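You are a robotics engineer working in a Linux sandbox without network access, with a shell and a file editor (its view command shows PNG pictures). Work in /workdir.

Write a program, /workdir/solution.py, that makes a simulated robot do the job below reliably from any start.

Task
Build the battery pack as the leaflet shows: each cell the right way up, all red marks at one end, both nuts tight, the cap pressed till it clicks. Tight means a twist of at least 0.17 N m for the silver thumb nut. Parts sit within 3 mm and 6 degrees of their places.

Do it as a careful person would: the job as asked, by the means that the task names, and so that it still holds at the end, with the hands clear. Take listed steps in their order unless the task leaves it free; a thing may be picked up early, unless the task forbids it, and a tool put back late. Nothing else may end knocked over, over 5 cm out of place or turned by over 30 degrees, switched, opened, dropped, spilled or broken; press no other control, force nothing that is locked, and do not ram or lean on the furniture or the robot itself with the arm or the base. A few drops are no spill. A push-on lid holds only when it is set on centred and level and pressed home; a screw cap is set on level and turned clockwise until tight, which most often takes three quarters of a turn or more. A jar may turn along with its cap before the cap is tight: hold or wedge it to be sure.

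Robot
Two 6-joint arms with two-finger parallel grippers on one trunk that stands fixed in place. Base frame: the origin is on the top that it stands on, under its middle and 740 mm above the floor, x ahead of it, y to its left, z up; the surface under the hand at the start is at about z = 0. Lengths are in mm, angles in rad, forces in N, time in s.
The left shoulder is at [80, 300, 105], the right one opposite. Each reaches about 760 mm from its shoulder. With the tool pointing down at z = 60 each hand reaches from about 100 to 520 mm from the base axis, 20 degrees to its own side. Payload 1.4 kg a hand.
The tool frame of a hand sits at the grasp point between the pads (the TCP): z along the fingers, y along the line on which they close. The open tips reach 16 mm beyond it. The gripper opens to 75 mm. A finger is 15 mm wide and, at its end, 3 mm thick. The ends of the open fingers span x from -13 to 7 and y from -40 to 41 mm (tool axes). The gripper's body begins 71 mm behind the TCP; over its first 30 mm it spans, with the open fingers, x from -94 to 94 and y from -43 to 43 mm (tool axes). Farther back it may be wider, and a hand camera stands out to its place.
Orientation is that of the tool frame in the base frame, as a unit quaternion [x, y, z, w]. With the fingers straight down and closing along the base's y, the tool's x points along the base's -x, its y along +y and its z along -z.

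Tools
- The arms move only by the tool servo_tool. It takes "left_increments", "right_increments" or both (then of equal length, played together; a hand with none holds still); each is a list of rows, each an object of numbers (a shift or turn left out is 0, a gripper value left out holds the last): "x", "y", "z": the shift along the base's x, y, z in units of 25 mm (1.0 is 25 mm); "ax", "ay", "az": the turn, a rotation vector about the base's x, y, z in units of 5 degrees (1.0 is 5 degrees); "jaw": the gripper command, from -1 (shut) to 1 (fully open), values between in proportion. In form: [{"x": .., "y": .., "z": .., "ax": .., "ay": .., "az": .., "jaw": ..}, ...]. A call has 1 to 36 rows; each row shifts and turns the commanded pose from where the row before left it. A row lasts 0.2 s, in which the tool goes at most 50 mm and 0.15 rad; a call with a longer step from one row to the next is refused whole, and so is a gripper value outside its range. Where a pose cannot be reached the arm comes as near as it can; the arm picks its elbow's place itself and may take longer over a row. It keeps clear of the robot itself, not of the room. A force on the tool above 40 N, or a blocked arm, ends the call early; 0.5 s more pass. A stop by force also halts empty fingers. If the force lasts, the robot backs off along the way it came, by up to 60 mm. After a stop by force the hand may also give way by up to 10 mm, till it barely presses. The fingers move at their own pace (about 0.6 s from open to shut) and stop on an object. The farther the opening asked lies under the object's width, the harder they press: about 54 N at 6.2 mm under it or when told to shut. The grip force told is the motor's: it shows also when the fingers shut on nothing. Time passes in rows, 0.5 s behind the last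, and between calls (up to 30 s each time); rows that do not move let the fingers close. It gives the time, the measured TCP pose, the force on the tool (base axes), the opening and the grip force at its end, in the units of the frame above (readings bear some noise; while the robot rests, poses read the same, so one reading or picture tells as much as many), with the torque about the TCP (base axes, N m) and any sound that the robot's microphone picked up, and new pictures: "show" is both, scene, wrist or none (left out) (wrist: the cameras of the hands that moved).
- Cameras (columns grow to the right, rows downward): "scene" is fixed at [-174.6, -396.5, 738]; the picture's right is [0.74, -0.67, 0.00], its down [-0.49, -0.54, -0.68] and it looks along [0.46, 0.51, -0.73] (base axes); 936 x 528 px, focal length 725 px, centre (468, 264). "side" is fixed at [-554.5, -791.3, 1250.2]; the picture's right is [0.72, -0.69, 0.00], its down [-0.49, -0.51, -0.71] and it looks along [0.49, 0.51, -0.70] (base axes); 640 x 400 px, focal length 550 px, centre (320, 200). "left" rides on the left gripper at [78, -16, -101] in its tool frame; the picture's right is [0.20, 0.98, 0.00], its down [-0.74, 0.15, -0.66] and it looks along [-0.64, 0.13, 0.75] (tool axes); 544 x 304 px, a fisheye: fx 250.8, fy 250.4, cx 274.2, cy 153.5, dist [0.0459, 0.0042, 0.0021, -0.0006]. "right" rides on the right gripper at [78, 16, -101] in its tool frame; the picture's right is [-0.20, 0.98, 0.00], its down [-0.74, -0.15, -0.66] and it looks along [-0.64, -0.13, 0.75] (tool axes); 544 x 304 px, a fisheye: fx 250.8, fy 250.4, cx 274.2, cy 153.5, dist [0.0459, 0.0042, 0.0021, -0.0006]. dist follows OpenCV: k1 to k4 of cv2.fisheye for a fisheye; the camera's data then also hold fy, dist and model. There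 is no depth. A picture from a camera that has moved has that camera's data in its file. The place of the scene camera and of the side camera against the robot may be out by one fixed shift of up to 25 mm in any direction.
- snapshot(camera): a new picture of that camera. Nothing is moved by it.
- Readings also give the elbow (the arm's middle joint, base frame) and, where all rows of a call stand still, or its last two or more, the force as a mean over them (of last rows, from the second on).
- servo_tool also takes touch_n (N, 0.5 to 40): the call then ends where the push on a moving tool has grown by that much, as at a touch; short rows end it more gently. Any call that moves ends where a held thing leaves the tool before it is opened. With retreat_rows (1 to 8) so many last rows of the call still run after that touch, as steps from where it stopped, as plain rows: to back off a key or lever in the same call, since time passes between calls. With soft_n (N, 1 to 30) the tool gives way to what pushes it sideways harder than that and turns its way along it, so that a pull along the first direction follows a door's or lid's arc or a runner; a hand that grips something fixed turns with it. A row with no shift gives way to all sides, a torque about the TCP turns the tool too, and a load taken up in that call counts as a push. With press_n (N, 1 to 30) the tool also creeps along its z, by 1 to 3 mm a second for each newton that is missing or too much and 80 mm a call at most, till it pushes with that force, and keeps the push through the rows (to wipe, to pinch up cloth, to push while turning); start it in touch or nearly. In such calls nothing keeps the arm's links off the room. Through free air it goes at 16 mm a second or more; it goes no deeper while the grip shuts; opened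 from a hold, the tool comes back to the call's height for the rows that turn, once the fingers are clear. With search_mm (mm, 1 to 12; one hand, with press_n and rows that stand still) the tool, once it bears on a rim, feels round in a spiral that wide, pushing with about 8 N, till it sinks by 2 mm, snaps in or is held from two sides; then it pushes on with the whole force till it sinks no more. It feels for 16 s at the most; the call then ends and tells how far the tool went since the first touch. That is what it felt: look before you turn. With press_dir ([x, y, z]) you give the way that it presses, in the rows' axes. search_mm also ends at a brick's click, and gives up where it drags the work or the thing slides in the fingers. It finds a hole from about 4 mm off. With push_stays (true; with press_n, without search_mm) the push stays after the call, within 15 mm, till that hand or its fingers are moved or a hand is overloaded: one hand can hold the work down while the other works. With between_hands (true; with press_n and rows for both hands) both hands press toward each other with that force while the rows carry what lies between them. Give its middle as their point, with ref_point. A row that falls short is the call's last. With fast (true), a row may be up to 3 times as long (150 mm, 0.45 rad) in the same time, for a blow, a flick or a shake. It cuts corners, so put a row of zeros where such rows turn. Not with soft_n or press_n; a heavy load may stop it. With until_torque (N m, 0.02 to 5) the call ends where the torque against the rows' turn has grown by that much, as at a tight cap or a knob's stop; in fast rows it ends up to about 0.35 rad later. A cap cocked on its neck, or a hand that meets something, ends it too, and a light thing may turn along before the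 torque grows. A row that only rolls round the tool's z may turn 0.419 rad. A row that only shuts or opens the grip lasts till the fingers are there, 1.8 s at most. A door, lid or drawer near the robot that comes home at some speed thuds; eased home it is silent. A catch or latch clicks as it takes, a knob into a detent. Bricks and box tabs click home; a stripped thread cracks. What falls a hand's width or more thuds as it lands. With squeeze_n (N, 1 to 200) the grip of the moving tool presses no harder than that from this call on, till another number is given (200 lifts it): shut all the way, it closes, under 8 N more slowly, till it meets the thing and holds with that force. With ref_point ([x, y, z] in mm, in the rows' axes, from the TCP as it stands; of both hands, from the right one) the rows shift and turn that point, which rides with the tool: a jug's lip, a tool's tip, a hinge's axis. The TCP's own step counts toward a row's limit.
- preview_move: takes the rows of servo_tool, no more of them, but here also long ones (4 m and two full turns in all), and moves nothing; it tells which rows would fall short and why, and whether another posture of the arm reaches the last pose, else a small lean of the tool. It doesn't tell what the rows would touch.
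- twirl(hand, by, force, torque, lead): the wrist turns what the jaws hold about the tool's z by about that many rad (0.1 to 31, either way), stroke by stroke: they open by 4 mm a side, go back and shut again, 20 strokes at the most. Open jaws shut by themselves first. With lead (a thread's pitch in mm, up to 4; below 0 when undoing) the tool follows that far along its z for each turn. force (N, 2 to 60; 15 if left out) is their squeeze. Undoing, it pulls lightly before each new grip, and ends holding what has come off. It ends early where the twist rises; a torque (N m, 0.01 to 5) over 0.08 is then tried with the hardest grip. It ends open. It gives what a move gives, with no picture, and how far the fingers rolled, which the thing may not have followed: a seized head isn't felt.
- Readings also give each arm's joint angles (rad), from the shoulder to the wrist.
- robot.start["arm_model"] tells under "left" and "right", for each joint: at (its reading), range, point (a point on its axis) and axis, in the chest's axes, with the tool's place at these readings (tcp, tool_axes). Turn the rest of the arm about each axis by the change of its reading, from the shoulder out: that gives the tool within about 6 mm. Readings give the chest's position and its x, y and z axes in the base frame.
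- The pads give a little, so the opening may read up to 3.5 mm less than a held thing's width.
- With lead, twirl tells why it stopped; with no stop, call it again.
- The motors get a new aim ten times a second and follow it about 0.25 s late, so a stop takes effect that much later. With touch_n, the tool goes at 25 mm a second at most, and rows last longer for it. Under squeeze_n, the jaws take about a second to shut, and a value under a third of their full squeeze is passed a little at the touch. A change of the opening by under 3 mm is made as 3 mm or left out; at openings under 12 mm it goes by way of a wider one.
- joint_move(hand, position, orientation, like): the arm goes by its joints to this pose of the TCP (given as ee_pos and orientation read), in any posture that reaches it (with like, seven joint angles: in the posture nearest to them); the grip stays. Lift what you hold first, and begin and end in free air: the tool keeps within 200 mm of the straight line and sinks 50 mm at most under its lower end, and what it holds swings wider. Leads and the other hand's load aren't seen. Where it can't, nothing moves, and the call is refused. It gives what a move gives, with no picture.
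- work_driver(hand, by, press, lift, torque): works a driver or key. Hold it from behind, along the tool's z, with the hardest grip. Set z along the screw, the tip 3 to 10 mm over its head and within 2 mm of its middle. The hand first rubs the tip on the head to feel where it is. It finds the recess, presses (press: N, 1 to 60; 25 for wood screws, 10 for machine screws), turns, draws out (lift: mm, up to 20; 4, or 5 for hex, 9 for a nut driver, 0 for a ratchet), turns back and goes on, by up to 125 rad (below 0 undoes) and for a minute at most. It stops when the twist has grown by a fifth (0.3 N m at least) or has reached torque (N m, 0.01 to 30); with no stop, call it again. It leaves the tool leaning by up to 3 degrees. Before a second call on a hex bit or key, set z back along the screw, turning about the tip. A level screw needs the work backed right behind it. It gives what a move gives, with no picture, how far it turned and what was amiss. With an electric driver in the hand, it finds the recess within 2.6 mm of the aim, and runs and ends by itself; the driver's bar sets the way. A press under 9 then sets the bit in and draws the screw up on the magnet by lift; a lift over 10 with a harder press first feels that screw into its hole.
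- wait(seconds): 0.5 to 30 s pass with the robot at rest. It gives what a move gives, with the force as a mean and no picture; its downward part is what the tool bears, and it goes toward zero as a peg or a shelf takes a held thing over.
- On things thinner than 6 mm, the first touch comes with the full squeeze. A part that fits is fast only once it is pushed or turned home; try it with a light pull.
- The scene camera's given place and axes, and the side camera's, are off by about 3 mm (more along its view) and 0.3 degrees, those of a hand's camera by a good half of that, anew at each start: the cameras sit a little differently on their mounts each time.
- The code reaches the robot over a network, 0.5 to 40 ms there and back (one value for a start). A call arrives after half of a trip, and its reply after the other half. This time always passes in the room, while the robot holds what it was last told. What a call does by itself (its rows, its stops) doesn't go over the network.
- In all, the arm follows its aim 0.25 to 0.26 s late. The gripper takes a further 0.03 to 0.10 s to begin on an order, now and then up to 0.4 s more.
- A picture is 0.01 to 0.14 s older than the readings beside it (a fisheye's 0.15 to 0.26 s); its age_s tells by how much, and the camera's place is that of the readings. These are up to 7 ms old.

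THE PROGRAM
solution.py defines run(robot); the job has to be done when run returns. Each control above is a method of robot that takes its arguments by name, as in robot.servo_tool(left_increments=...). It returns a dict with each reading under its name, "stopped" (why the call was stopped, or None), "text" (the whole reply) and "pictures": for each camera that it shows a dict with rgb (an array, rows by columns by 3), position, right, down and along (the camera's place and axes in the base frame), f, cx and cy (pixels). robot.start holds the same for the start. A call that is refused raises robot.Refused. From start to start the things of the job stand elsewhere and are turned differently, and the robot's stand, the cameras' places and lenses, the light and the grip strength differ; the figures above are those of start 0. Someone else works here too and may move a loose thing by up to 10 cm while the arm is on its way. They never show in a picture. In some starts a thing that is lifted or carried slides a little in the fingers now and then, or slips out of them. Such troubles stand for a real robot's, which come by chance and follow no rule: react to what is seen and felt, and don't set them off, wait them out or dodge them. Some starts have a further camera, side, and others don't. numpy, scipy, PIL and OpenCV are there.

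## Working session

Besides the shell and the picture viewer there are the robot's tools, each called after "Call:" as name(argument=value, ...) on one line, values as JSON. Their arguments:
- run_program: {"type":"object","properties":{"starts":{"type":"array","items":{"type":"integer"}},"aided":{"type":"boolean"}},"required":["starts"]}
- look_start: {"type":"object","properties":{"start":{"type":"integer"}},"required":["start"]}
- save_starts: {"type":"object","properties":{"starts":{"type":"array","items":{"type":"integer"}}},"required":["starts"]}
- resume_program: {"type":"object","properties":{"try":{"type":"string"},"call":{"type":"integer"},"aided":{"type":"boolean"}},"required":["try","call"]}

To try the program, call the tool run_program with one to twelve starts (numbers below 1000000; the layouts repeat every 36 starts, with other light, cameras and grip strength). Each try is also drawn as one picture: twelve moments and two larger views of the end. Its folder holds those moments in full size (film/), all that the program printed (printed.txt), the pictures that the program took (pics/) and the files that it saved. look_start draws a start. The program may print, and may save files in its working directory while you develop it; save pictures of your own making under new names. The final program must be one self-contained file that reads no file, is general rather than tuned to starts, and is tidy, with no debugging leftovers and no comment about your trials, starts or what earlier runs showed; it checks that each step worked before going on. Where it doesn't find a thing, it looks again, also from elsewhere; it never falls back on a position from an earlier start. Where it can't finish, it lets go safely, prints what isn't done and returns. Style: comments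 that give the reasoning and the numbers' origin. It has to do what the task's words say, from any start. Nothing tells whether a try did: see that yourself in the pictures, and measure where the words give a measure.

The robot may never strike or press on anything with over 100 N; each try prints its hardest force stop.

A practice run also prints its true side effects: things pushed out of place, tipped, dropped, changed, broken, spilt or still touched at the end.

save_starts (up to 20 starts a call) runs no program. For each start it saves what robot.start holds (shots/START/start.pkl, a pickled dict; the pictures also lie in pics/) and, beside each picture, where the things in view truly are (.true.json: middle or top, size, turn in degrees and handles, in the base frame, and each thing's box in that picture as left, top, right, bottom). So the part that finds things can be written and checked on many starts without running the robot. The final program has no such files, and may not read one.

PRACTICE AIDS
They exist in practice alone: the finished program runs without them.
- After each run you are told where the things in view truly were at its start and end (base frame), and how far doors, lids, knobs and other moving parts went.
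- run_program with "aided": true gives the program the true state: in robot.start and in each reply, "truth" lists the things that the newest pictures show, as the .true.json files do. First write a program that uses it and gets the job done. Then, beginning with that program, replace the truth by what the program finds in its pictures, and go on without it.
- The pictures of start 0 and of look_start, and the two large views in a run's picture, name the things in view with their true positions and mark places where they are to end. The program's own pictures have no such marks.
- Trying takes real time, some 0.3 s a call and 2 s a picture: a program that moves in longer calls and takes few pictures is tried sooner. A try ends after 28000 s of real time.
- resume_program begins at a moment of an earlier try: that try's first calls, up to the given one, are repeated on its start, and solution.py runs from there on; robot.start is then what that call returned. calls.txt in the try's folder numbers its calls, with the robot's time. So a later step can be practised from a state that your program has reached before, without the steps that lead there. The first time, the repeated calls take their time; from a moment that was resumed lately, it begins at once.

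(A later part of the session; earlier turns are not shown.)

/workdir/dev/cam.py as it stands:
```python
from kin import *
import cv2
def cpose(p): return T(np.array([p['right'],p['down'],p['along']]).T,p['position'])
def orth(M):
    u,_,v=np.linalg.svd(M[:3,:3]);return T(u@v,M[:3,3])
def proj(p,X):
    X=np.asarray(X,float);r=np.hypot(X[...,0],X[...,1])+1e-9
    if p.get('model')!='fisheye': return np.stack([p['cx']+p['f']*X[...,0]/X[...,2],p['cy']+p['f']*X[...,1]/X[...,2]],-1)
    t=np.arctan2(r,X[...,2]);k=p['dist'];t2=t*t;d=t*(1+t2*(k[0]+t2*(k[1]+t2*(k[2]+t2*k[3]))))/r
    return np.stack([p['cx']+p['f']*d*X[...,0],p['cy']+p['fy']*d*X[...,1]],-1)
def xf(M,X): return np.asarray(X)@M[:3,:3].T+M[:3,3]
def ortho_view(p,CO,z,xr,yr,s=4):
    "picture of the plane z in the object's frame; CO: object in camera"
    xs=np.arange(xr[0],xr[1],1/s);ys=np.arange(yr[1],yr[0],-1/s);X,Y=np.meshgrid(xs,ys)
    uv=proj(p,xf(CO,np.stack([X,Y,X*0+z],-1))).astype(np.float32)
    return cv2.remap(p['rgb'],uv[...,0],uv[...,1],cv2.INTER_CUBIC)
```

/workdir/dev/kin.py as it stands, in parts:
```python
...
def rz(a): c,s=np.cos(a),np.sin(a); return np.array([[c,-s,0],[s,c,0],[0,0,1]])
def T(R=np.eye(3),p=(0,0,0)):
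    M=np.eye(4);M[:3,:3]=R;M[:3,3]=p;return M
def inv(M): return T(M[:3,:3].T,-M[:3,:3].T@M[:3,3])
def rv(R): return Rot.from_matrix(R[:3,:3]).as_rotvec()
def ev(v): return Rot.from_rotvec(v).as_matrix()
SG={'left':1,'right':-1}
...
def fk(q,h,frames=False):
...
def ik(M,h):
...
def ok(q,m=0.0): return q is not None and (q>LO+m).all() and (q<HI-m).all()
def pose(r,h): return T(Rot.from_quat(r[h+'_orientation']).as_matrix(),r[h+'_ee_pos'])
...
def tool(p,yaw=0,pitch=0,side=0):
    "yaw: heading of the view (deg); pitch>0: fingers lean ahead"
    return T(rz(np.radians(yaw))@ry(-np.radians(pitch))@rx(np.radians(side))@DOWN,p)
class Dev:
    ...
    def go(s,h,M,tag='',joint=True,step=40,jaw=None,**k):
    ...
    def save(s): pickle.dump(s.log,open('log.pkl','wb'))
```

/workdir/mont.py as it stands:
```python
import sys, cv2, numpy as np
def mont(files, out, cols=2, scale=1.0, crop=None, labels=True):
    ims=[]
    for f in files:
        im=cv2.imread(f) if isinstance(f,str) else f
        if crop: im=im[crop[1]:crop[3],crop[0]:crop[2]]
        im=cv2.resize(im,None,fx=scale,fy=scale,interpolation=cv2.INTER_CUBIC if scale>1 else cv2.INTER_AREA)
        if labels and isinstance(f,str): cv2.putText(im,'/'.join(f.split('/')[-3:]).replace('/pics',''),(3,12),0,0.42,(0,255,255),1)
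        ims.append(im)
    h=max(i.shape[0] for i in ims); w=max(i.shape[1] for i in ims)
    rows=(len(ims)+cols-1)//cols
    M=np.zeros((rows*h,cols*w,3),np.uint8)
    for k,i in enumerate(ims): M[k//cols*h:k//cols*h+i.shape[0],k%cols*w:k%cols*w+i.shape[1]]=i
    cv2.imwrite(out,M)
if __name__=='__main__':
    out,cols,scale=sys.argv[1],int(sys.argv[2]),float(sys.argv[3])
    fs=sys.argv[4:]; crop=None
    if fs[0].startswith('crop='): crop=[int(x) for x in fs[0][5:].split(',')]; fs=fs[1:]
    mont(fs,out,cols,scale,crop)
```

View /workdir/v/a.png

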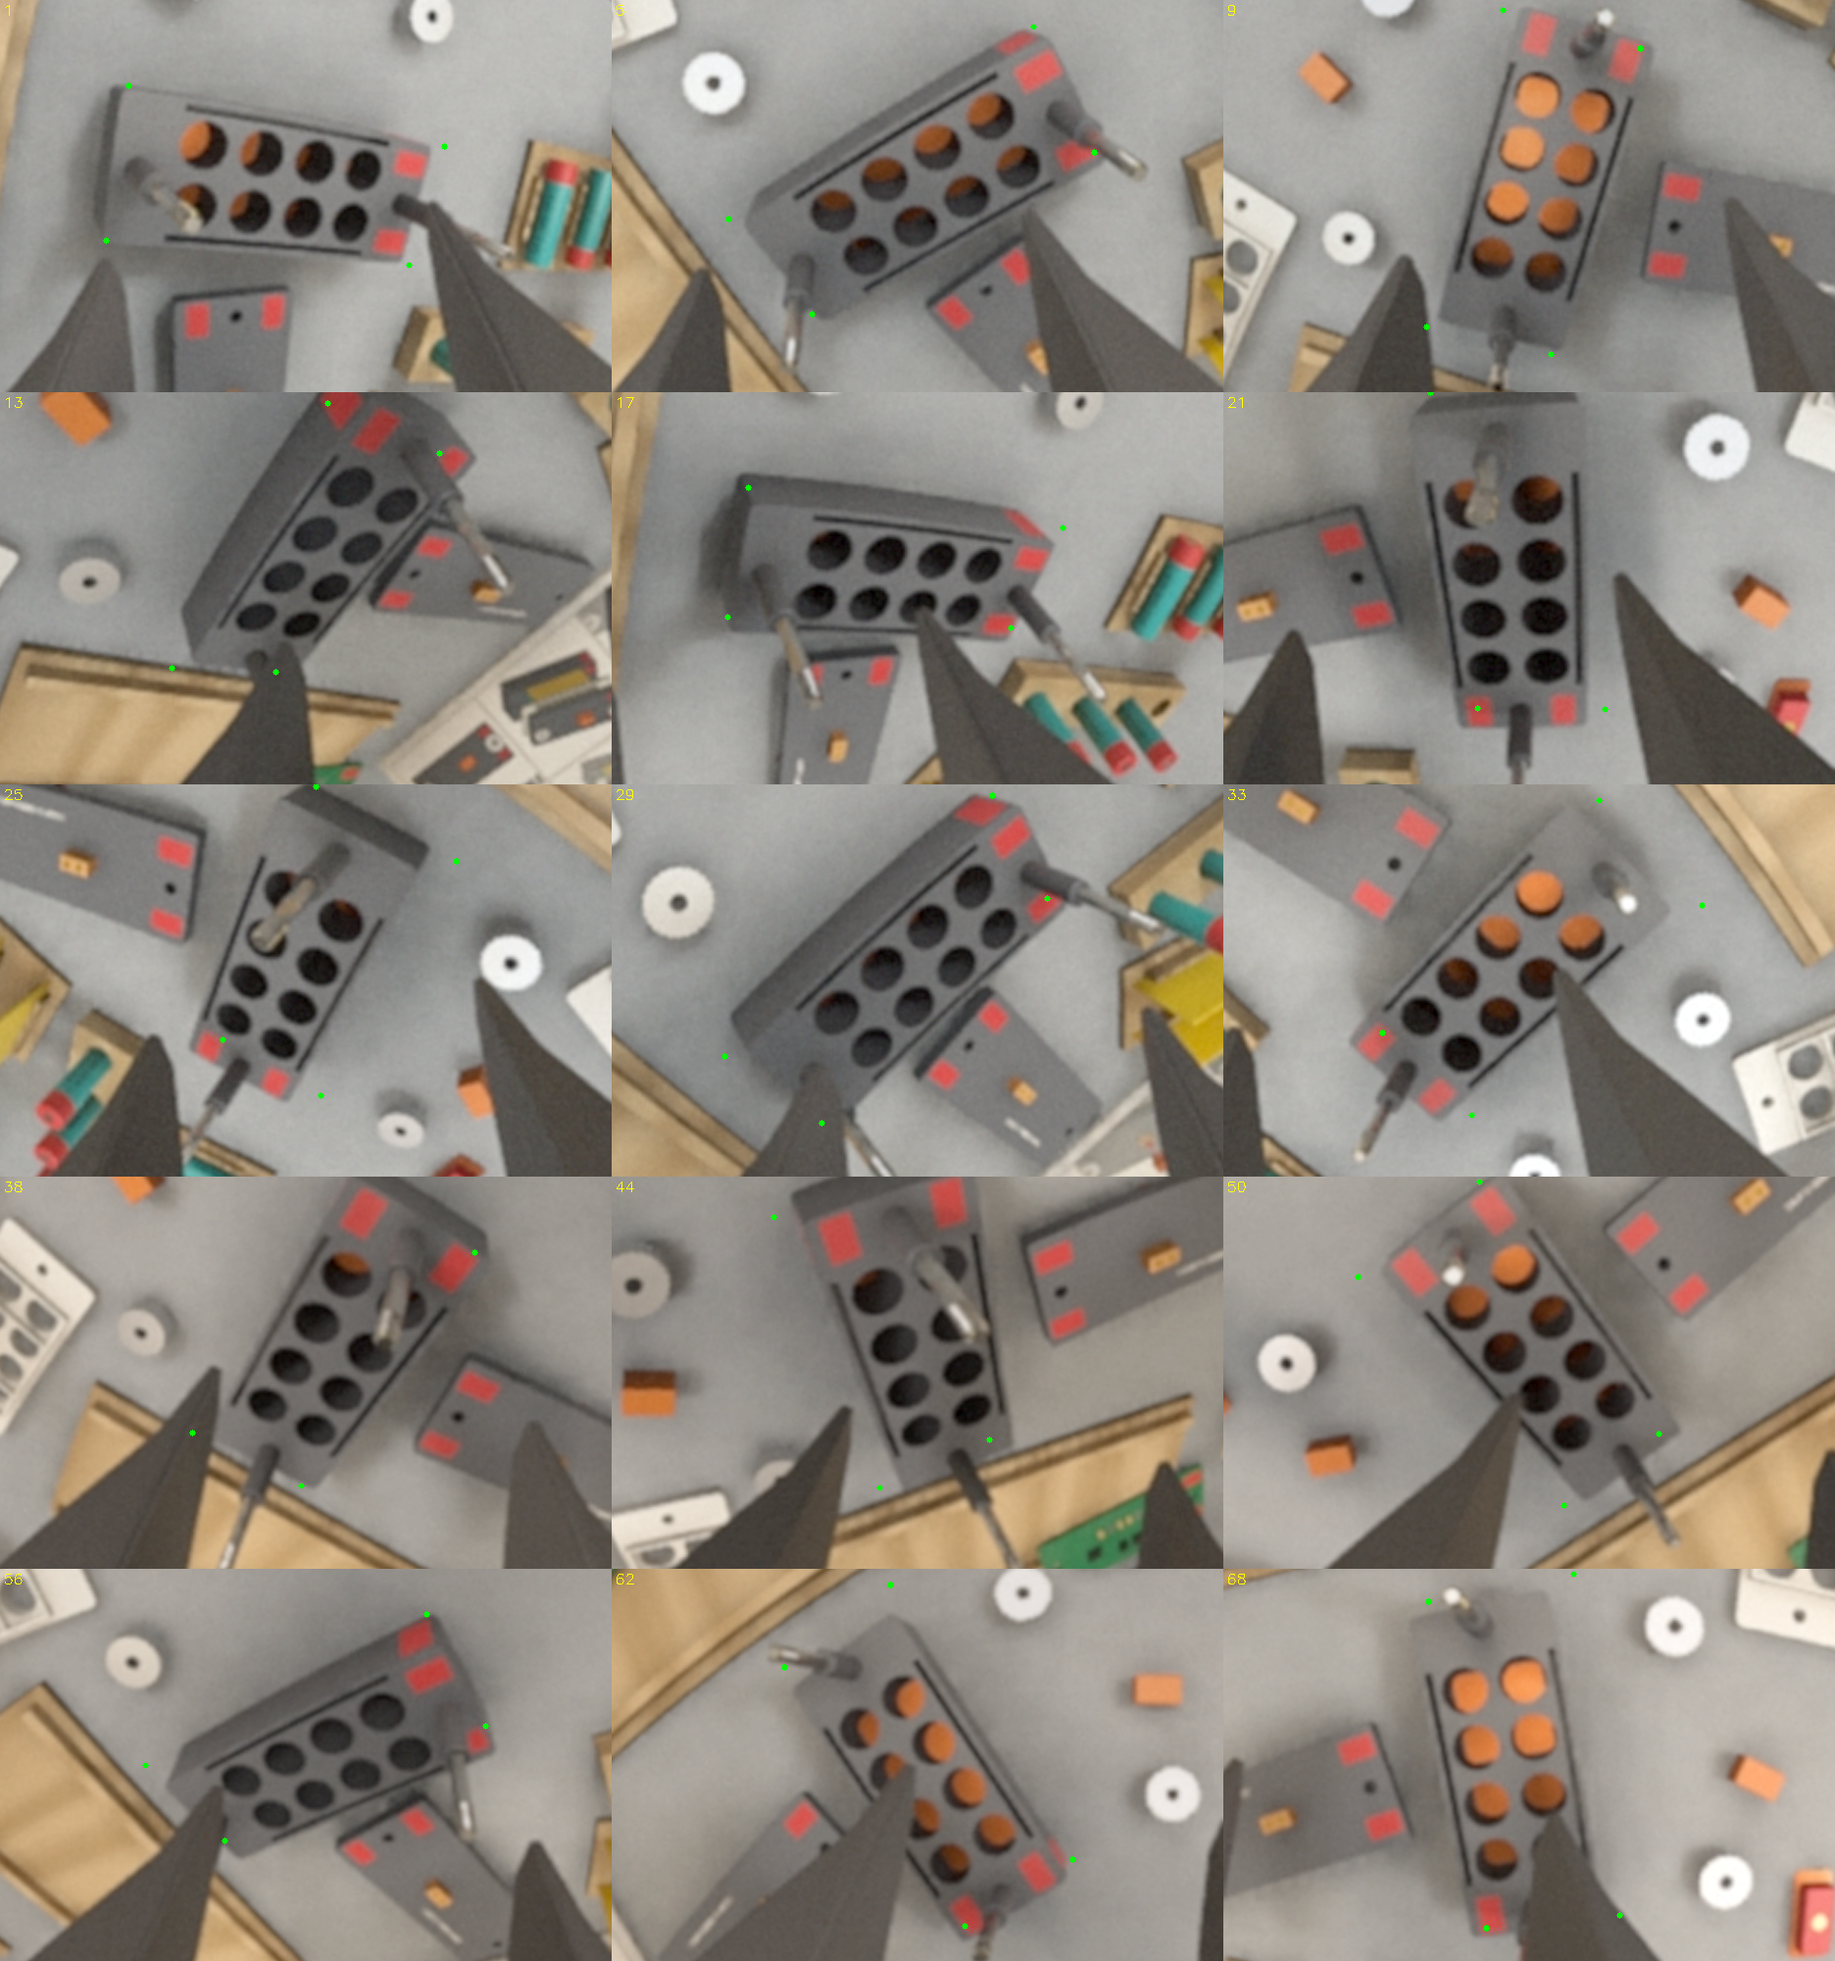

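```bash
cd /workdir; cat > dev/edge.py <<'E'
from cam import *
def feats(rgb):
    f=rgb.astype(np.float32);R,G,B=f[...,0],f[...,1],f[...,2]
    return dict(lum=(R+G+B)/3,red=R-(G+B)/2,gb=(G+B)/2,rgb=f)
def line(a,b,inn,kind,step=4,trim=1.5):
    a,b=np.array(a,float),np.array(b,float);L=np.linalg.norm(b-a);n=step if isinstance(step,int) else 4
    t=np.linspace(trim,L-trim,n)[:,None];d=(b-a)/L
    return [(a+d*x,d,np.array(inn,float),kind) for x in t]
def circ(c,r,kind,n=16,sign=1):
    return [(np.array(c)+r*np.array([np.cos(a),np.sin(a),0]),np.array([-np.sin(a),np.cos(a),0]),-sign*np.array([np.cos(a),np.sin(a),0]),kind) for a in np.arange(n)*2*np.pi/n]
def rect(x0,x1,y0,y1,z,kind,n=3,trim=2):
    return line((x0,y0,z),(x1,y0,z),(0,1,0),kind,n,trim)+line((x0,y1,z),(x1,y1,z),(0,-1,0),kind,n,trim)+line((x0,y0,z),(x0,y1,z),(1,0,0),kind,n,trim)+line((x1,y0,z),(x1,y1,z),(-1,0,0),kind,n,trim)
def tube(x,y,z0,z1,r,eye,kind,n=6):
    v=np.array([eye[0]-x,eye[1]-y,0]);v/=np.linalg.norm(v);s=np.array([-v[1],v[0],0]);o=[]
    for k in(1,-1): o+=line(np.array([x,y,z0])+k*r*s,np.array([x,y,z1])+k*r*s,-k*s,kind,n)
    return o
def pack(E): return np.array([e[0] for e in E]),np.array([e[1] for e in E]),np.array([e[2] for e in E]),np.array([e[3] for e in E])
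def normals(p,CO,P,D,I):
    u=proj(p,xf(CO,P));t=proj(p,xf(CO,P+.1*D))-u;t/=np.linalg.norm(t,axis=1)[:,None]+1e-9
    n=np.c_[-t[:,1],t[:,0]];s=np.sign(((proj(p,xf(CO,P+.1*I))-u)*n).sum(1));return u,n*s[:,None],t
def samp(F,uv): 
    uv=uv.astype(np.float32);return cv2.remap(F,uv[...,0],uv[...,1],cv2.INTER_CUBIC,borderMode=cv2.BORDER_REPLICATE)
def resp(F,u,n,t,K,L):
    s=np.arange(-L-3,L+3.01,.5);G=u[:,None]+s[None,:,None]*n[:,None];out=np.zeros((len(u),len(s)-12))
    for k in set(K):
        m=K==k;f=F[{'dark':'gb','slot':'gb','red':'red','any':'rgb'}[k]]
        v=sum(samp(f,G[m]+a*t[m][:,None]) for a in(-1,0,1))/3
        sl=lambda o:v[:,6+o:v.shape[1]-6+o]
        d=(sl(2)+sl(1)-sl(-1)-sl(-2))/2
        if k=='dark': r=-d
        elif k=='red': r=d*.5
        elif k=='any': r=np.linalg.norm(d,axis=2)/1.7
        else: r=(sl(5)+sl(-5)+sl(4)+sl(-4))/4-(sl(1)+sl(0)+sl(-1))/3;r=r*.5
        out[m]=r
    return s[6:-6],out
def match(F,u,n,t,K,L):
    s,r=resp(F,u,n,t,K,L);pk=np.zeros_like(r);pk[:,1:-1]=r[:,1:-1]*((r[:,1:-1]>=r[:,:-2])&(r[:,1:-1]>r[:,2:]))
    j=np.clip(np.argmax(pk*np.exp(-.5*(s/(L*.8))**2),1),1,len(s)-2);i=np.arange(len(u));a,b,c=r[i,j-1],r[i,j],r[i,j+1]
    return s[j]+np.clip(.25*(a-c)/np.minimum(a-2*b+c,-1e-6),-.5,.5),pk[i,j]
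def step(M,x): return M@T(ev(x[3:]),x[:3])
def fit(p,F,CO,model,Ls=(4,3,2,2),sig=None):
    C0=CO
    for L in Ls:
        P,D,I,K=pack(model(inv(CO)[:3,3]));u,n,t=normals(p,CO,P,D,I);o,st=match(F,u,n,t,K,L)
        H,W=F['lum'].shape;w0=np.clip((st-2)/6,0,1)*(u[:,0]>3)*(u[:,0]<W-4)*(u[:,1]>3)*(u[:,1]<H-4);tg=u+o[:,None]*n
        for it in range(4):
            u=proj(p,xf(CO,P));e=((tg-u)*n).sum(1)
            J=np.stack([((proj(p,xf(step(CO,np.eye(6)[k]*1e-4),P))-u)*n).sum(1)/1e-4 for k in range(6)],1)
            w=w0/(1+(e/(L/5))**2);Pi=np.diag(1/np.array(sig if sig is not None else [20,20,20,.1,.1,.1])**2);D0=inv(CO)@C0
            CO=step(CO,np.linalg.solve((J.T*w)@J+Pi,(J.T*w)@e+Pi@np.r_[D0[:3,3],rv(D0)]))
    return CO,dict(tg=tg,n=n,w=w,e=e,K=K,q=float((w0*(abs(e)<1)).mean()),H=(J.T*w)@J)
def coarse(p,F,CO,model,rad=30):
    P,D,I,K=pack(model(inv(CO)[:3,3]));u,n,t=normals(p,CO,P,D,I);sh=np.stack(np.meshgrid(*[np.arange(-rad,rad+1,1.5)]*2),-1).reshape(-1,2);sc=0
    for k,f,sg in(('dark','gb',-1),('red','red',1)):
        m=K==k
        if not m.any(): continue
        g=cv2.GaussianBlur(F[f],(0,0),1.5);gx,gy=cv2.Sobel(g,-1,1,0)/8,cv2.Sobel(g,-1,0,1)/8;G=u[m][:,None]+sh[None]
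        sc=sc+np.clip(sg*(samp(gx,G)*n[m,:1]+samp(gy,G)*n[m,1:]),-4,4).sum(0)
    b=sh[np.argmax(sc)];c=xf(CO,P.mean(0));u0=proj(p,c);J=np.stack([(proj(p,ev(np.eye(3)[k]*1e-4)@c)-u0)/1e-4 for k in range(2)],1)
    return T(ev(np.r_[np.linalg.solve(J,b),0]))@CO
E
cat > dev/fitcase.py <<'E'
from edge import *
import sys
from scipy.optimize import least_squares
par=dict(px=24,py=24,r=9.5,sy=24.5,m0=53,m1=67,my0=13,my1=25,sx=60,rs=4.5,rt=3,hw=29,hl=70)
def model(eye,a=par):
    E=[];z=30
    for i in range(4):
        for j in(-.5,.5): E+=circ(((i-1.5)*a['px'],j*a['py'],z),a['r'],'dark')
    for s in(1,-1):
        E+=line((-42,s*a['sy'],z),(42,s*a['sy'],z),(0,1,0),'slot',16)
        E+=rect(-a['m1'],-a['m0'],*sorted((s*a['my0'],s*a['my1'])),z,'red')
        E+=tube(s*a['sx'],0,40,58,a['rs'],eye,'any',4)+tube(s*a['sx'],0,72,98,a['rt'],eye,'any',6)
        E+=line((-62,s*a['hw'],z),(62,s*a['hw'],z),(0,-s,0),'any',10)+line((s*a['hl'],-22,z),(s*a['hl'],22,z),(-s,0,0),'any',6)
    return E
if __name__=='__main__':
    O=T(rz(np.radians(-85)),(259,17,0));obs=[]
    for run in('005_start7','005_start43'):
        log=pickle.load(open(f'/workdir/runs/{run}/log.pkl','rb'))
        for i,(tag,r) in enumerate(log):
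            if tag!='case': continue
            for h,p in r['pictures'].items():
                F=feats(p['rgb']);CO=coarse(p,F,inv(orth(cpose(p)))@O,model);obs.append(dict(run=run,i=i,h=h,p=p,F=F,CO=CO,r=r))
    keys=list(par)
    for rep in range(4):
        A=np.zeros((len(keys),)*2);b=np.zeros(len(keys))
        for o in obs:
            o['CO'],d=fit(o['p'],o['F'],o['CO'],model);o['d']=d
            if d['q']<.45: continue
            eye=inv(o['CO'])[:3,3];f=lambda a,C:(proj(o['p'],xf(C,pack(model(eye,a))[0]))*d['n']).sum(1);f0=f(par,o['CO'])
            Ja=np.stack([(f(dict(par,**{k:par[k]+.01}),o['CO'])-f0)/.01 for k in keys],1);Jx=np.stack([(f(par,step(o['CO'],np.eye(6)[k]*1e-4))-f0)/1e-4 for k in range(6)],1)
            sw=np.sqrt(d['w'])[:,None];Ja*=sw;Jx*=sw;Ja-=Jx@np.linalg.lstsq(Jx,Ja,rcond=None)[0];A+=Ja.T@Ja;b+=Ja.T@(d['e']*sw[:,0])
        A[0,0]+=1e9
        for k,x in zip(keys,np.linalg.solve(A,b)): par[k]+=x
        print({k:round(float(v),2) for k,v in par.items()});print(np.percentile([o['d']['q'] for o in obs],[0,5,25,50,100]))
    for o in obs: del o['F']
    pickle.dump(obs,open('/workdir/v/obs.pkl','wb'))
E
cd dev; time python3 fitcase.py
```

```text
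{'px': 24.0, 'py': 23.97, 'r': 9.09, 'sy': 25.2, 'm0': 52.1, 'm1': 67.9, 'my0': 13.22, 'my1': 24.02, 'sx': 59.89, 'rs': 4.85, 'rt': 2.94, 'hw': 29.06, 'hl': 69.9}
[0.19 0.63 0.69 0.74 0.91]
{'px': 24.0, 'py': 23.95, 'r': 8.99, 'sy': 25.3, 'm0': 51.85, 'm1': 68.15, 'my0': 13.28, 'my1': 23.77, 'sx': 59.97, 'rs': 5.06, 'rt': 2.91, 'hw': 29.12, 'hl': 69.95}
[0.19 0.77 0.84 0.87 0.97]
{'px': 24.0, 'py': 23.94, 'r': 8.97, 'sy': 25.32, 'm0': 51.82, 'm1': 68.2, 'my0': 13.3, 'my1': 23.72, 'sx': 60.0, 'rs': 5.14, 'rt': 2.89, 'hw': 29.16, 'hl': 69.97}
[0.22 0.78 0.84 0.88 0.97]
{'px': 24.0, 'py': 23.94, 'r': 8.96, 'sy': 25.32, 'm0': 51.81, 'm1': 68.21, 'my0': 13.3, 'my1': 23.71, 'sx': 60.01, 'rs': 5.17, 'rt': 2.88, 'hw': 29.17, 'hl': 69.98}
[0.22 0.78 0.85 0.88 0.97]
real	0m28.873s
user	0m28.155s
sys	0m1.177s
```

```bash
cd /workdir/dev; cat > fitkin.py <<'E'
from cam import *
from scipy.optimize import least_squares
obs=pickle.load(open('/workdir/v/obs.pkl','rb'))
def grav(q,h):
    F=fk(q,h,True);pts=[(1,xf(F[1],(0,0,132)),1.2),(2,xf(F[2],(120,0,50)),1.0),(3,xf(F[3],(55,0,30)),.45),(4,xf(F[4],(10,0,0)),.4),(5,xf(F[5],(85,0,-10)),.7)]
    ax=[F[0][:3,2],F[1][:3,1],F[2][:3,1],F[3][:3,1],F[4][:3,2],F[5][:3,0]]
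    return np.array([sum(np.cross(c-F[j][:3,3],[0,0,-9.81*m])@ax[j] for k,c,m in pts if k>=j)/1000 for j in range(6)])
if __name__=='__main__':
  import matplotlib
E
sed -i '$d' fitkin.py; cat >> fitkin.py <<'E'
  O=T(rz(np.radians(-85)),(259,17,0))
  for run in('005_start7','005_start43'):
    for h in SG:
        S=[o for o in obs if o['run']==run and o['h']==h and o['d']['q']>.7]
        Q=np.array([ik(pose(o['r'],h),h) for o in S]);TC=[inv(pose(o['r'],h))@orth(cpose(o['p'])) for o in S];G=np.array([grav(q,h) for q in Q])
        TC=orth(np.mean(TC,0));dq=np.sign(np.diff(Q,axis=0,prepend=Q[:1]))
        # per-picture joint error that explains the seen pose
        E=[]
        for o,q in zip(S,Q):
            M=O@inv(o['CO'])@inv(TC);E.append(np.degrees(ik(M,h)-q))
        E=np.array(E);print(run,h,len(S),'mean',E.mean(0),'sd',E.std(0))
        print('  post sd',np.mean([np.sqrt(np.diag(np.linalg.inv(o['d']['H'])))*.25*[1,1,1,57,57,57] for o in S],0))
        def res(x,mode):
            out=[]
            for o,q,g,d in zip(S,Q,G,dq):
                e=x[:6]+(x[6:12]*g if mode>0 else 0)+(x[12:18]*np.tanh(g/.05) if mode>1 else 0)+(x[18:24]*d if mode>2 else 0)
                C=fk(q+np.radians(e),h)@TC@T(ev(np.radians(x[24:27])),x[27:30]);D=inv(o['CO'])@inv(C)@O@T(rz(np.radians(x[32])),(x[30],x[31],0))
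                out+=list(D[:3,3]+np.cross(rv(D),[0,0,30]))+list(np.degrees(rv(D))*2)
            return np.r_[out,x[:24]*.1,x[24:27]/.2,x[27:30]/1.5,x[30:33]/.3]
        for mode in(0,1,2,3):
            s=least_squares(res,np.zeros(33),args=(mode,));print('  mode',mode,'rms',s.fun[:6*len(S)].reshape(-1,6).std(0)/[1,1,1,2,2,2])
        print(s.x[:24].reshape(4,6),s.x[24:])
E
time python3 fitkin.py
```

```text
005_start7 left 35 mean [ 0.38 -0.63  1.24 -0.56 -2.08  0.61] sd [0.43 0.61 0.64 0.53 0.41 0.34]
  post sd [0.12 0.11 0.18 0.1  0.1  0.05]
  mode 0 rms [0.67 0.72 1.02 0.28 0.25 0.16]
  mode 1 rms [0.58 0.65 0.92 0.25 0.26 0.16]
  mode 2 rms [0.57 0.65 0.91 0.25 0.26 0.16]
  mode 3 rms [0.52 0.5  0.89 0.25 0.26 0.16]
[[ 0.98 -0.29  0.98 -0.92 -2.89  2.01]
 [-0.    0.06 -0.18  0.7   0.66 -0.03]
 [-0.   -0.29  0.98  0.    0.07  0.21]
 [-0.08 -0.05 -0.07 -0.03 -0.03  0.03]] [ 0.04  0.16  0.17 -0.26 -1.46 -2.37 -0.02  0.15 -0.85]
005_start7 right 36 mean [-1.4   0.1   0.83  0.4   2.59 -2.01] sd [0.33 0.52 0.82 0.59 0.68 0.33]
  post sd [0.15 0.12 0.2  0.1  0.1  0.05]
  mode 0 rms [0.63 0.7  0.73 0.48 0.27 0.18]
  mode 1 rms [0.63 0.69 0.67 0.48 0.26 0.17]
  mode 2 rms [0.62 0.6  0.68 0.48 0.27 0.17]
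  mode 3 rms [0.53 0.58 0.68 0.48 0.26 0.16]
[[-1.62 -0.18 -0.13  0.41  2.78 -1.68]
 [-0.    0.07  0.21  0.01  0.19 -0.02]
 [-0.   -0.18 -0.13  0.06  0.09  0.14]
 [-0.07  0.    0.01  0.01 -0.03 -0.02]] [-0.33  0.14  0.06  1.28  0.12  0.53 -0.05 -0.05 -0.45]
005_start43 left 34 mean [ 0.37 -0.35  0.89 -0.53 -2.14  0.68] sd [0.36 0.51 0.44 0.5  0.4  0.33]
  post sd [0.12 0.11 0.18 0.1  0.1  0.05]
  mode 0 rms [0.57 0.6  0.98 0.21 0.22 0.2 ]
  mode 1 rms [0.49 0.55 0.88 0.22 0.24 0.19]
  mode 2 rms [0.49 0.55 0.87 0.21 0.24 0.2 ]
  mode 3 rms [0.42 0.44 0.85 0.22 0.24 0.19]
[[ 0.99 -0.37  0.38 -0.83 -2.93  2.05]
 [-0.    0.09  0.05  0.34  0.61  0.06]
 [ 0.   -0.37  0.38  0.03  0.09  0.09]
 [-0.07 -0.02 -0.04 -0.03 -0.02  0.07]] [-0.15  0.09  0.16 -1.52  0.69 -0.66  0.    0.16 -0.81]
005_start43 right 36 mean [-1.69  0.03  1.02  0.35  2.56 -1.98] sd [0.35 0.52 0.78 0.51 0.48 0.37]
  post sd [0.15 0.12 0.2  0.1  0.1  0.05]
  mode 0 rms [0.62 0.63 0.74 0.22 0.24 0.18]
  mode 1 rms [0.62 0.61 0.66 0.23 0.23 0.18]
  mode 2 rms [0.61 0.55 0.67 0.24 0.23 0.18]
  mode 3 rms [0.54 0.54 0.67 0.24 0.22 0.16]
[[-1.64 -0.17 -0.12  0.44  2.8  -1.48]
 [-0.    0.07  0.21  0.01  0.3   0.2 ]
 [-0.   -0.17 -0.12  0.02  0.05 -0.01]
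 [-0.08 -0.01  0.01 -0.   -0.04 -0.02]] [-0.37 -0.17 -0.04 -2.15 -0.    0.56 -0.05 -0.05 -0.46]
real	0m17.945s
user	0m18.083s
sys	0m0.060s
```

```bash
cd /workdir/dev; sed -i 's|f=rgb.astype(np.float32);R,G,B|f=(rgb.astype(np.float32)/120)**GAM*120/GAM;R,G,B|; s|^def feats|GAM=2.2\ndef feats|' edge.py; sed -i 's|w0=np.clip((st-2)/6,0,1)|w0=np.clip((st-1)/3,0,1)|' edge.py; python3 fitcase.py | tail -2; python3 fitkin.py | grep "mode 3"
cat > ortho.py <<'E'
from cam import *
import sys;sys.path.insert(0,'/workdir')
from mont import mont
obs=[o for o in pickle.load(open('/workdir/v/obs.pkl','rb')) if o['d']['q']>.7]
O=T(rz(np.radians(-85)),(259,17,0))
def best(M,z,xr,yr,s,n=7):
    c=xf(M,(0,0,z));L=[]
    for o in obs:
        C=O@inv(o['CO']);u=proj(o['p'],xf(inv(C),c));v=C[:3,3]-c
        if 50<u[0]<494 and 25<u[1]<110 : L.append((np.linalg.norm(v)**2/v[2],len(L),ortho_view(o['p'],inv(C)@M,z,xr,yr,s)))
    L.sort();im=np.median([l[2] for l in L[:n]],0).astype(np.uint8)[:,:,::-1].copy()
    return im
def grid(im,xr,yr,s,st=10):
    im=im.copy()
    for x in range(int(np.ceil(xr[0]/st)*st),xr[1],st): cv2.line(im,(int((x-xr[0])*s),0),(int((x-xr[0])*s),8),(0,255,255));cv2.putText(im,str(x),(int((x-xr[0])*s)-8,20),0,.35,(0,255,255))
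    for y in range(int(np.ceil(yr[0]/st)*st),yr[1],st): cv2.line(im,(0,int((yr[1]-y)*s)),(8,int((yr[1]-y)*s)),(0,255,255));cv2.putText(im,str(y),(10,int((yr[1]-y)*s)+4),0,.35,(0,255,255))
    return im
if __name__=='__main__':
    xr,yr=(-78,78),(-38,38)
    ims=[grid(best(M,z,xr,yr,6),xr,yr,6) for M,z in((O,30),(T(rz(np.radians(77)),(111,-99,0)),10))]
    mont(ims,'/workdir/v/a.png',2,1)
E
python3 ortho.py
```

```text
{'px': 24.0, 'py': 23.93, 'r': 9.52, 'sy': 25.37, 'm0': 52.04, 'm1': 67.97, 'my0': 13.58, 'my1': 23.54, 'sx': 60.01, 'rs': 5.47, 'rt': 2.94, 'hw': 29.17, 'hl': 70.08}
[0.25 0.77 0.85 0.89 0.97]
  mode 3 rms [0.55 0.52 0.93 0.22 0.28 0.18]
  mode 3 rms [0.58 0.61 0.84 0.47 0.24 0.16]
  mode 3 rms [0.45 0.46 0.92 0.22 0.26 0.2 ]
  mode 3 rms [0.58 0.53 0.81 0.24 0.23 0.17]
```

View /workdir/v/a.png

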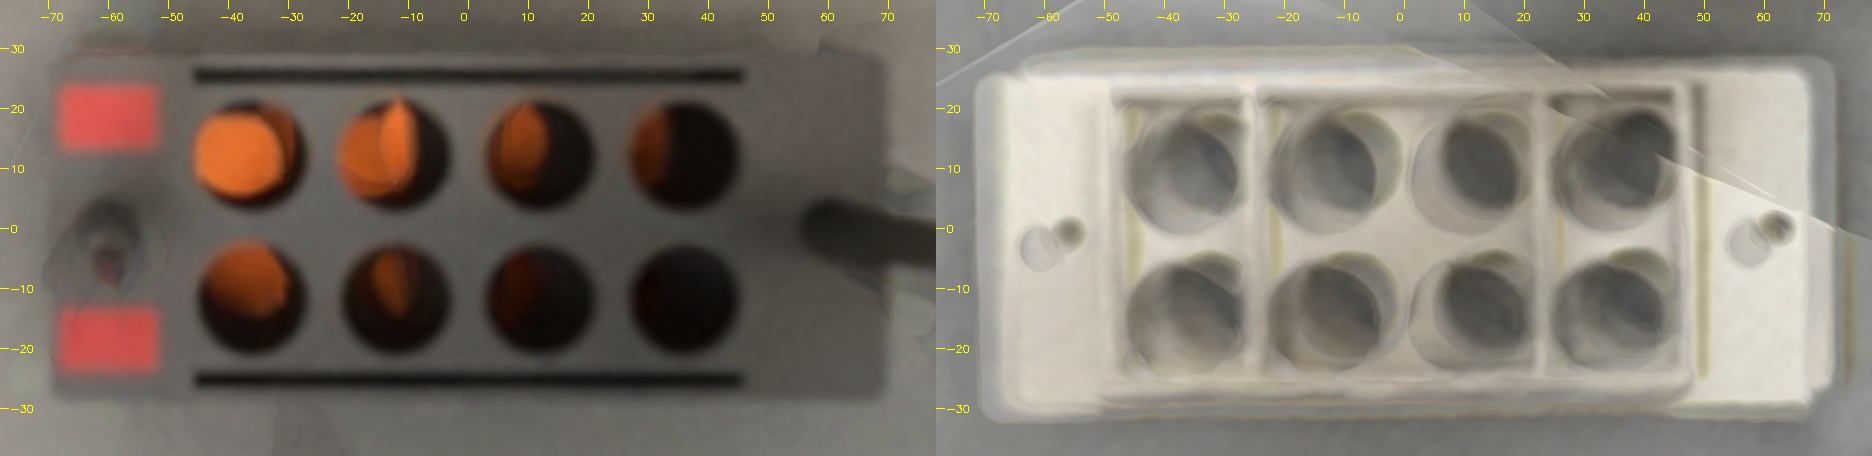

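```bash
cd /workdir/dev; sed -i 's|(x\[30\],x\[31\],0))|(x[30],x[31],x[33]))|; s|np.zeros(33)|np.zeros(34)|; s|for mode in(0,1,2,3)|for mode in(0,1,3)|' fitkin.py; python3 fitkin.py
```

```text
005_start7 left 35 mean [ 0.31 -0.67  1.25 -0.58 -1.98  0.55] sd [0.46 0.7  0.67 0.6  0.43 0.35]
  post sd [0.12 0.11 0.18 0.1  0.1  0.05]
  mode 0 rms [0.65 0.74 1.07 0.28 0.27 0.18]
  mode 1 rms [0.6  0.67 0.97 0.23 0.28 0.17]
  mode 3 rms [0.55 0.51 0.93 0.22 0.28 0.18]
[[ 0.95 -0.33  0.8  -0.56 -2.84  2.13]
 [-0.    0.06 -0.17  0.73  0.94  0.1 ]
 [ 0.   -0.33  0.8  -0.    0.05  0.24]
 [-0.08 -0.05 -0.07 -0.04 -0.02  0.03]] [ 0.07  0.13  0.13 -0.14 -1.58 -2.25 -0.04  0.16 -0.96  1.43]
005_start7 right 36 mean [-1.27  0.17  0.63  0.61  2.39 -1.92] sd [0.3  0.49 0.76 0.6  0.65 0.31]
  post sd [0.15 0.12 0.2  0.1  0.1  0.05]
  mode 0 rms [0.65 0.72 0.89 0.48 0.27 0.17]
  mode 1 rms [0.67 0.7  0.84 0.48 0.25 0.17]
  mode 3 rms [0.58 0.61 0.84 0.47 0.24 0.16]
[[-1.56 -0.19 -0.38  0.56  2.66 -1.79]
 [ 0.    0.09  0.28  0.01  0.17  0.03]
 [ 0.   -0.19 -0.38  0.05  0.11 -0.04]
 [-0.06  0.01  0.03  0.03 -0.02 -0.07]] [-0.31  0.19  0.11  1.09  0.13  0.34 -0.03 -0.04 -0.32 -0.21]
005_start43 left 35 mean [ 0.29 -0.38  0.86 -0.48 -2.01  0.65] sd [0.38 0.61 0.43 0.51 0.49 0.33]
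  post sd [0.12 0.11 0.18 0.1  0.1  0.05]
  mode 0 rms [0.56 0.63 1.04 0.24 0.26 0.21]
  mode 1 rms [0.52 0.58 0.94 0.22 0.27 0.2 ]
  mode 3 rms [0.45 0.46 0.92 0.22 0.26 0.2 ]
[[ 0.94 -0.4   0.15 -0.38 -2.85  2.19]
 [ 0.    0.09  0.05  0.4   0.85  0.07]
 [ 0.   -0.4   0.15 -0.01  0.08  0.17]
 [-0.07 -0.04 -0.05 -0.04 -0.01  0.06]] [-0.14  0.04  0.11 -1.31  0.51 -0.7  -0.04  0.16 -0.95  1.64]
005_start43 right 36 mean [-1.59  0.02  0.96  0.43  2.4  -1.91] sd [0.38 0.58 0.9  0.55 0.55 0.37]
  post sd [0.15 0.12 0.2  0.1  0.1  0.05]
  mode 0 rms [0.65 0.6  0.87 0.22 0.26 0.18]
  mode 1 rms [0.66 0.58 0.8  0.24 0.24 0.18]
  mode 3 rms [0.58 0.53 0.8  0.24 0.23 0.17]
[[-1.6  -0.16 -0.43  1.04  2.7  -1.53]
 [-0.    0.08  0.21  0.14  0.4  -0.01]
 [-0.   -0.16 -0.43 -0.03  0.05 -0.03]
 [-0.07  0.01  0.02  0.   -0.04 -0.02]] [-0.4  -0.13  0.   -2.27 -0.29  0.46 -0.05 -0.04 -0.4   2.2 ]
```

```bash
cd /workdir; cat >> dev/cam.py <<'E'
OFF7={'left':np.radians([.95,-.55,1.45,-.3,-2.85,2.15]),'right':np.radians([-1.58,-.3,0.2,.7,2.68,-1.7])}
CAM={h:orth(T(np.array([[0.2*s,0.98,0],[-0.74,0.15*s,-0.66],[-0.64,0.13*s,0.75]]).T,(78,-16*s,-101))) for h,s in SG.items()}
E
cat > solution.py <<'E'
import sys; sys.path.insert(0,'/workdir/dev')
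from cam import *
def run(robot):
    d=Dev(robot);rng=np.random.default_rng(1)
    def views(h,C,tag,N,dist,zmin):
        out=[]
        for k in range(20000):
            M=tool((0,0,0),rng.uniform(-180,180),rng.uniform(-35,30),rng.uniform(-40,40))
            c=M@CAM[h];ray=c[:3,:3]@[rng.uniform(-.2,.2),rng.uniform(-.35,-0.2),1];ray/=np.linalg.norm(ray)
            M[:3,3]=np.array(C)-ray*rng.uniform(*dist)-c[:3,3];q=ik(M,h)
            B=xf(M,[(x,y,-71) for x in(-94,94) for y in(-60,60)]+[(0,0,0)])
            if not ok(q,0.05) or M[2,3]<zmin or B[:4,2].min()<110 or np.hypot(B[:,0],B[:,1]).min()<100 or B[:,0].max()>480 or np.hypot(M[0,3]-259,max(abs(M[1,3]-17)-60,0))<55: continue
            out.append((q,M))
            if len(out)==N:break
        print(tag,len(out))
        for q,M in out:
            for A in(d.cmd[h].copy(),M.copy()):
                A[2,3]=max(A[2,3],135)
                for k in range(9):
                    if ok(ik(A,h)):break
                    W=A[:3,3]-[60,300*SG[h],0];W[2]=0;A[:3,:3]=ev(np.cross(W/np.linalg.norm(W),[0,0,1])*.1)@A[:3,:3]
                d.go(h,A)
            d.go(h,M,tag,show='wrist')
        A=d.cmd[h].copy();A[2,3]+=60;d.go(h,A)
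    R,L='right','left'
    views(R,(111,-99,10),'frame',6,(150,190),55)
    views(R,(389,-200,17),'board',5,(150,190),60)
    views(R,(365,-5,10),'cover',5,(160,200),70)
    views(R,(195,-55,10),'nut',5,(125,150),35)
    d.go(R,tool((300,-300,140)))
    views(L,(118,99,10),'red',5,(125,150),35)
    views(L,(150,50,10),'cap',4,(125,150),35)
    views(L,(387,33,10),'blue',3,(150,190),70)
    d.go(L,tool((300,300,140)))
    # the gripper from outside
    d.go(R,tool((330,-90,250),80,75),'x')
    for jaw in(1,-1):
        for M in(tool((300,70,140),0),tool((290,60,145),-90),tool((330,50,180),-45,20)):
            d.go(L,M,jaw=jaw)
            d.log.append(('grip',dict(d.r,pictures=robot.snapshot(camera='right')['pictures'])))
            d.log.append(('own',dict(d.r,pictures=robot.snapshot(camera='left')['pictures'])))
            d.log.append(('scene',dict(d.r,pictures=robot.snapshot(camera='scene')['pictures'])))
    d.save()
E
python3 - <<'E'
import sys; sys.path.insert(0,'/workdir/dev')
from cam import *
for M in [tool((330,-90,250),80,75),tool((300,-110,230),90,45),tool((300,-130,200),90,50)]: print(ik(M,'right'),(M@CAM['right'])[:3,2:].T)
for M in(tool((300,70,140),0),tool((290,60,145),-90),tool((330,50,180),-45,20)): print(ik(M,'left'))
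E
```

```text
[ 0.25 -0.31  0.48  0.41  1.07 -0.52] [[   0.28    0.86    0.43]
 [ 293.8  -203.18  200.8 ]]
[ 0.41 -0.1   0.01  1.28  0.71 -1.02] [[   0.13    0.99   -0.08]
 [ 284.   -236.57  246.26]]
[ 0.29 -0.16  0.22  1.18  0.83 -1.14] [[   0.13    0.99    0.01]
 [ 284.   -257.51  205.17]]
[-0.68  0.37 -0.24  1.45  0.   -0.68]
[-0.89  0.37 -0.27  1.47  0.    0.68]
[-0.75  0.24 -0.23  1.22 -0.01  0.04]
```

```bash
cd /workdir; sed -i 's|tool((330,-90,250),80,75)|tool((300,-110,290),90,50)|' solution.py
```

```text
(no output)
```

Call:
run_program(starts=[7])

```text
start 7: the program ran to its end; ended at 165 s after 94 calls; force stops 0; side effects: none; picture: runs/006_start7/film.png
truly, at the start (base frame, mm): cell case middle [259.0, 17.0, 51.0], turned -85.0 degrees; teal cell middle [455.0, 335.0, 33.0], turned 29.0 degrees; teal cell middle [329.0, 242.0, 39.0], turned -88.0 degrees; teal cell middle [218.0, 335.0, 15.0], turned -82.0 degrees; teal cell middle [225.0, 290.0, 15.0], turned -82.0 degrees; teal cell middle [330.0, 197.0, 39.0], turned -88.0 degrees; teal cell middle [332.0, 152.0, 39.0], turned -88.0 degrees; teal cell middle [231.0, 243.0, 15.0], turned -82.0 degrees; teal cell middle [237.0, 201.0, 15.0], turned -82.0 degrees; yellow side panel middle [394.0, 171.0, 31.0], turned -105.0 degrees; yellow side panel middle [432.0, 161.0, 31.0], turned -105.0 degrees; white cell frame middle [111.0, -99.0, 5.0], turned 77.0 degrees; red contact plate middle [118.0, 99.0, 6.0], turned 0.0 degrees; blue bridge plate middle [387.0, 33.0, 6.0], turned -98.0 degrees; black contact plate middle [48.0, 146.0, 6.0], turned 102.0 degrees; green balance board middle [389.0, -200.0, 17.0], turned -173.0 degrees
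truly, at the end (base frame, mm): cell case middle [259.0, 17.0, 51.0], turned -85.0 degrees; teal cell middle [455.0, 335.0, 33.0], turned 29.0 degrees; teal cell middle [329.0, 242.0, 39.0], turned -88.0 degrees; teal cell middle [218.0, 335.0, 15.0], turned -82.0 degrees; teal cell middle [225.0, 290.0, 15.0], turned -82.0 degrees; teal cell middle [330.0, 197.0, 39.0], turned -88.0 degrees; teal cell middle [332.0, 152.0, 39.0], turned -88.0 degrees; teal cell middle [231.0, 243.0, 15.0], turned -82.0 degrees; teal cell middle [237.0, 201.0, 15.0], turned -82.0 degrees; yellow side panel middle [394.0, 171.0, 31.0], turned -105.0 degrees; yellow side panel middle [432.0, 161.0, 31.0], turned -105.0 degrees; white cell frame middle [111.0, -99.0, 5.0], turned 77.0 degrees; red contact plate middle [118.0, 99.0, 6.0], turned 0.0 degrees; blue bridge plate middle [387.0, 33.0, 6.0], turned -98.0 degrees; black contact plate middle [48.0, 146.0, 6.0], turned 102.0 degrees; green balance board middle [389.0, -200.0, 17.0], turned -173.0 degrees
frame 6
board 5
unreachable  [ 0.62  0.35 -0.14  1.58 -0.23 -1.65]
cover 5
unreachable  [ 0.96  0.73 -0.75  1.54 -0.19 -1.08]
nut 1
red 0
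unreachable  [-0.01  0.5  -0.57  1.66 -0.   -0.01]
cap 1
blue 3
```

```bash
cd /workdir; python3 - <<'E'
import sys,pickle;sys.path.insert(0,'/workdir/dev');sys.path.insert(0,'/workdir')
from cam import *
from mont import mont
log=pickle.load(open('/workdir/runs/006_start7/log.pkl','rb'))
ims=[];g=[]
for i,(tag,r) in enumerate(log[1:],1):
    for c,p in r['pictures'].items():
        im=(255*(p['rgb'][:,:,::-1]/255.)**0.8).astype(np.uint8)
        if tag in('grip','own','scene'):
            if tag=='scene': im=im[:304,200:744].copy()
            g.append(im);cv2.putText(im,f'{i} {tag}',(3,15),0,.5,(0,255,255));continue
        im=cv2.resize(im[:200,112:424],None,fx=1.5,fy=1.5,interpolation=cv2.INTER_CUBIC);cv2.putText(im,f'{i} {tag}',(3,15),0,.5,(0,255,255));ims.append(im)
mont(ims[:20],'/workdir/v/a.png',4,1);mont(g[:12],'/workdir/v/b.png',3,1.1)
E
```

```text
(no output)
```

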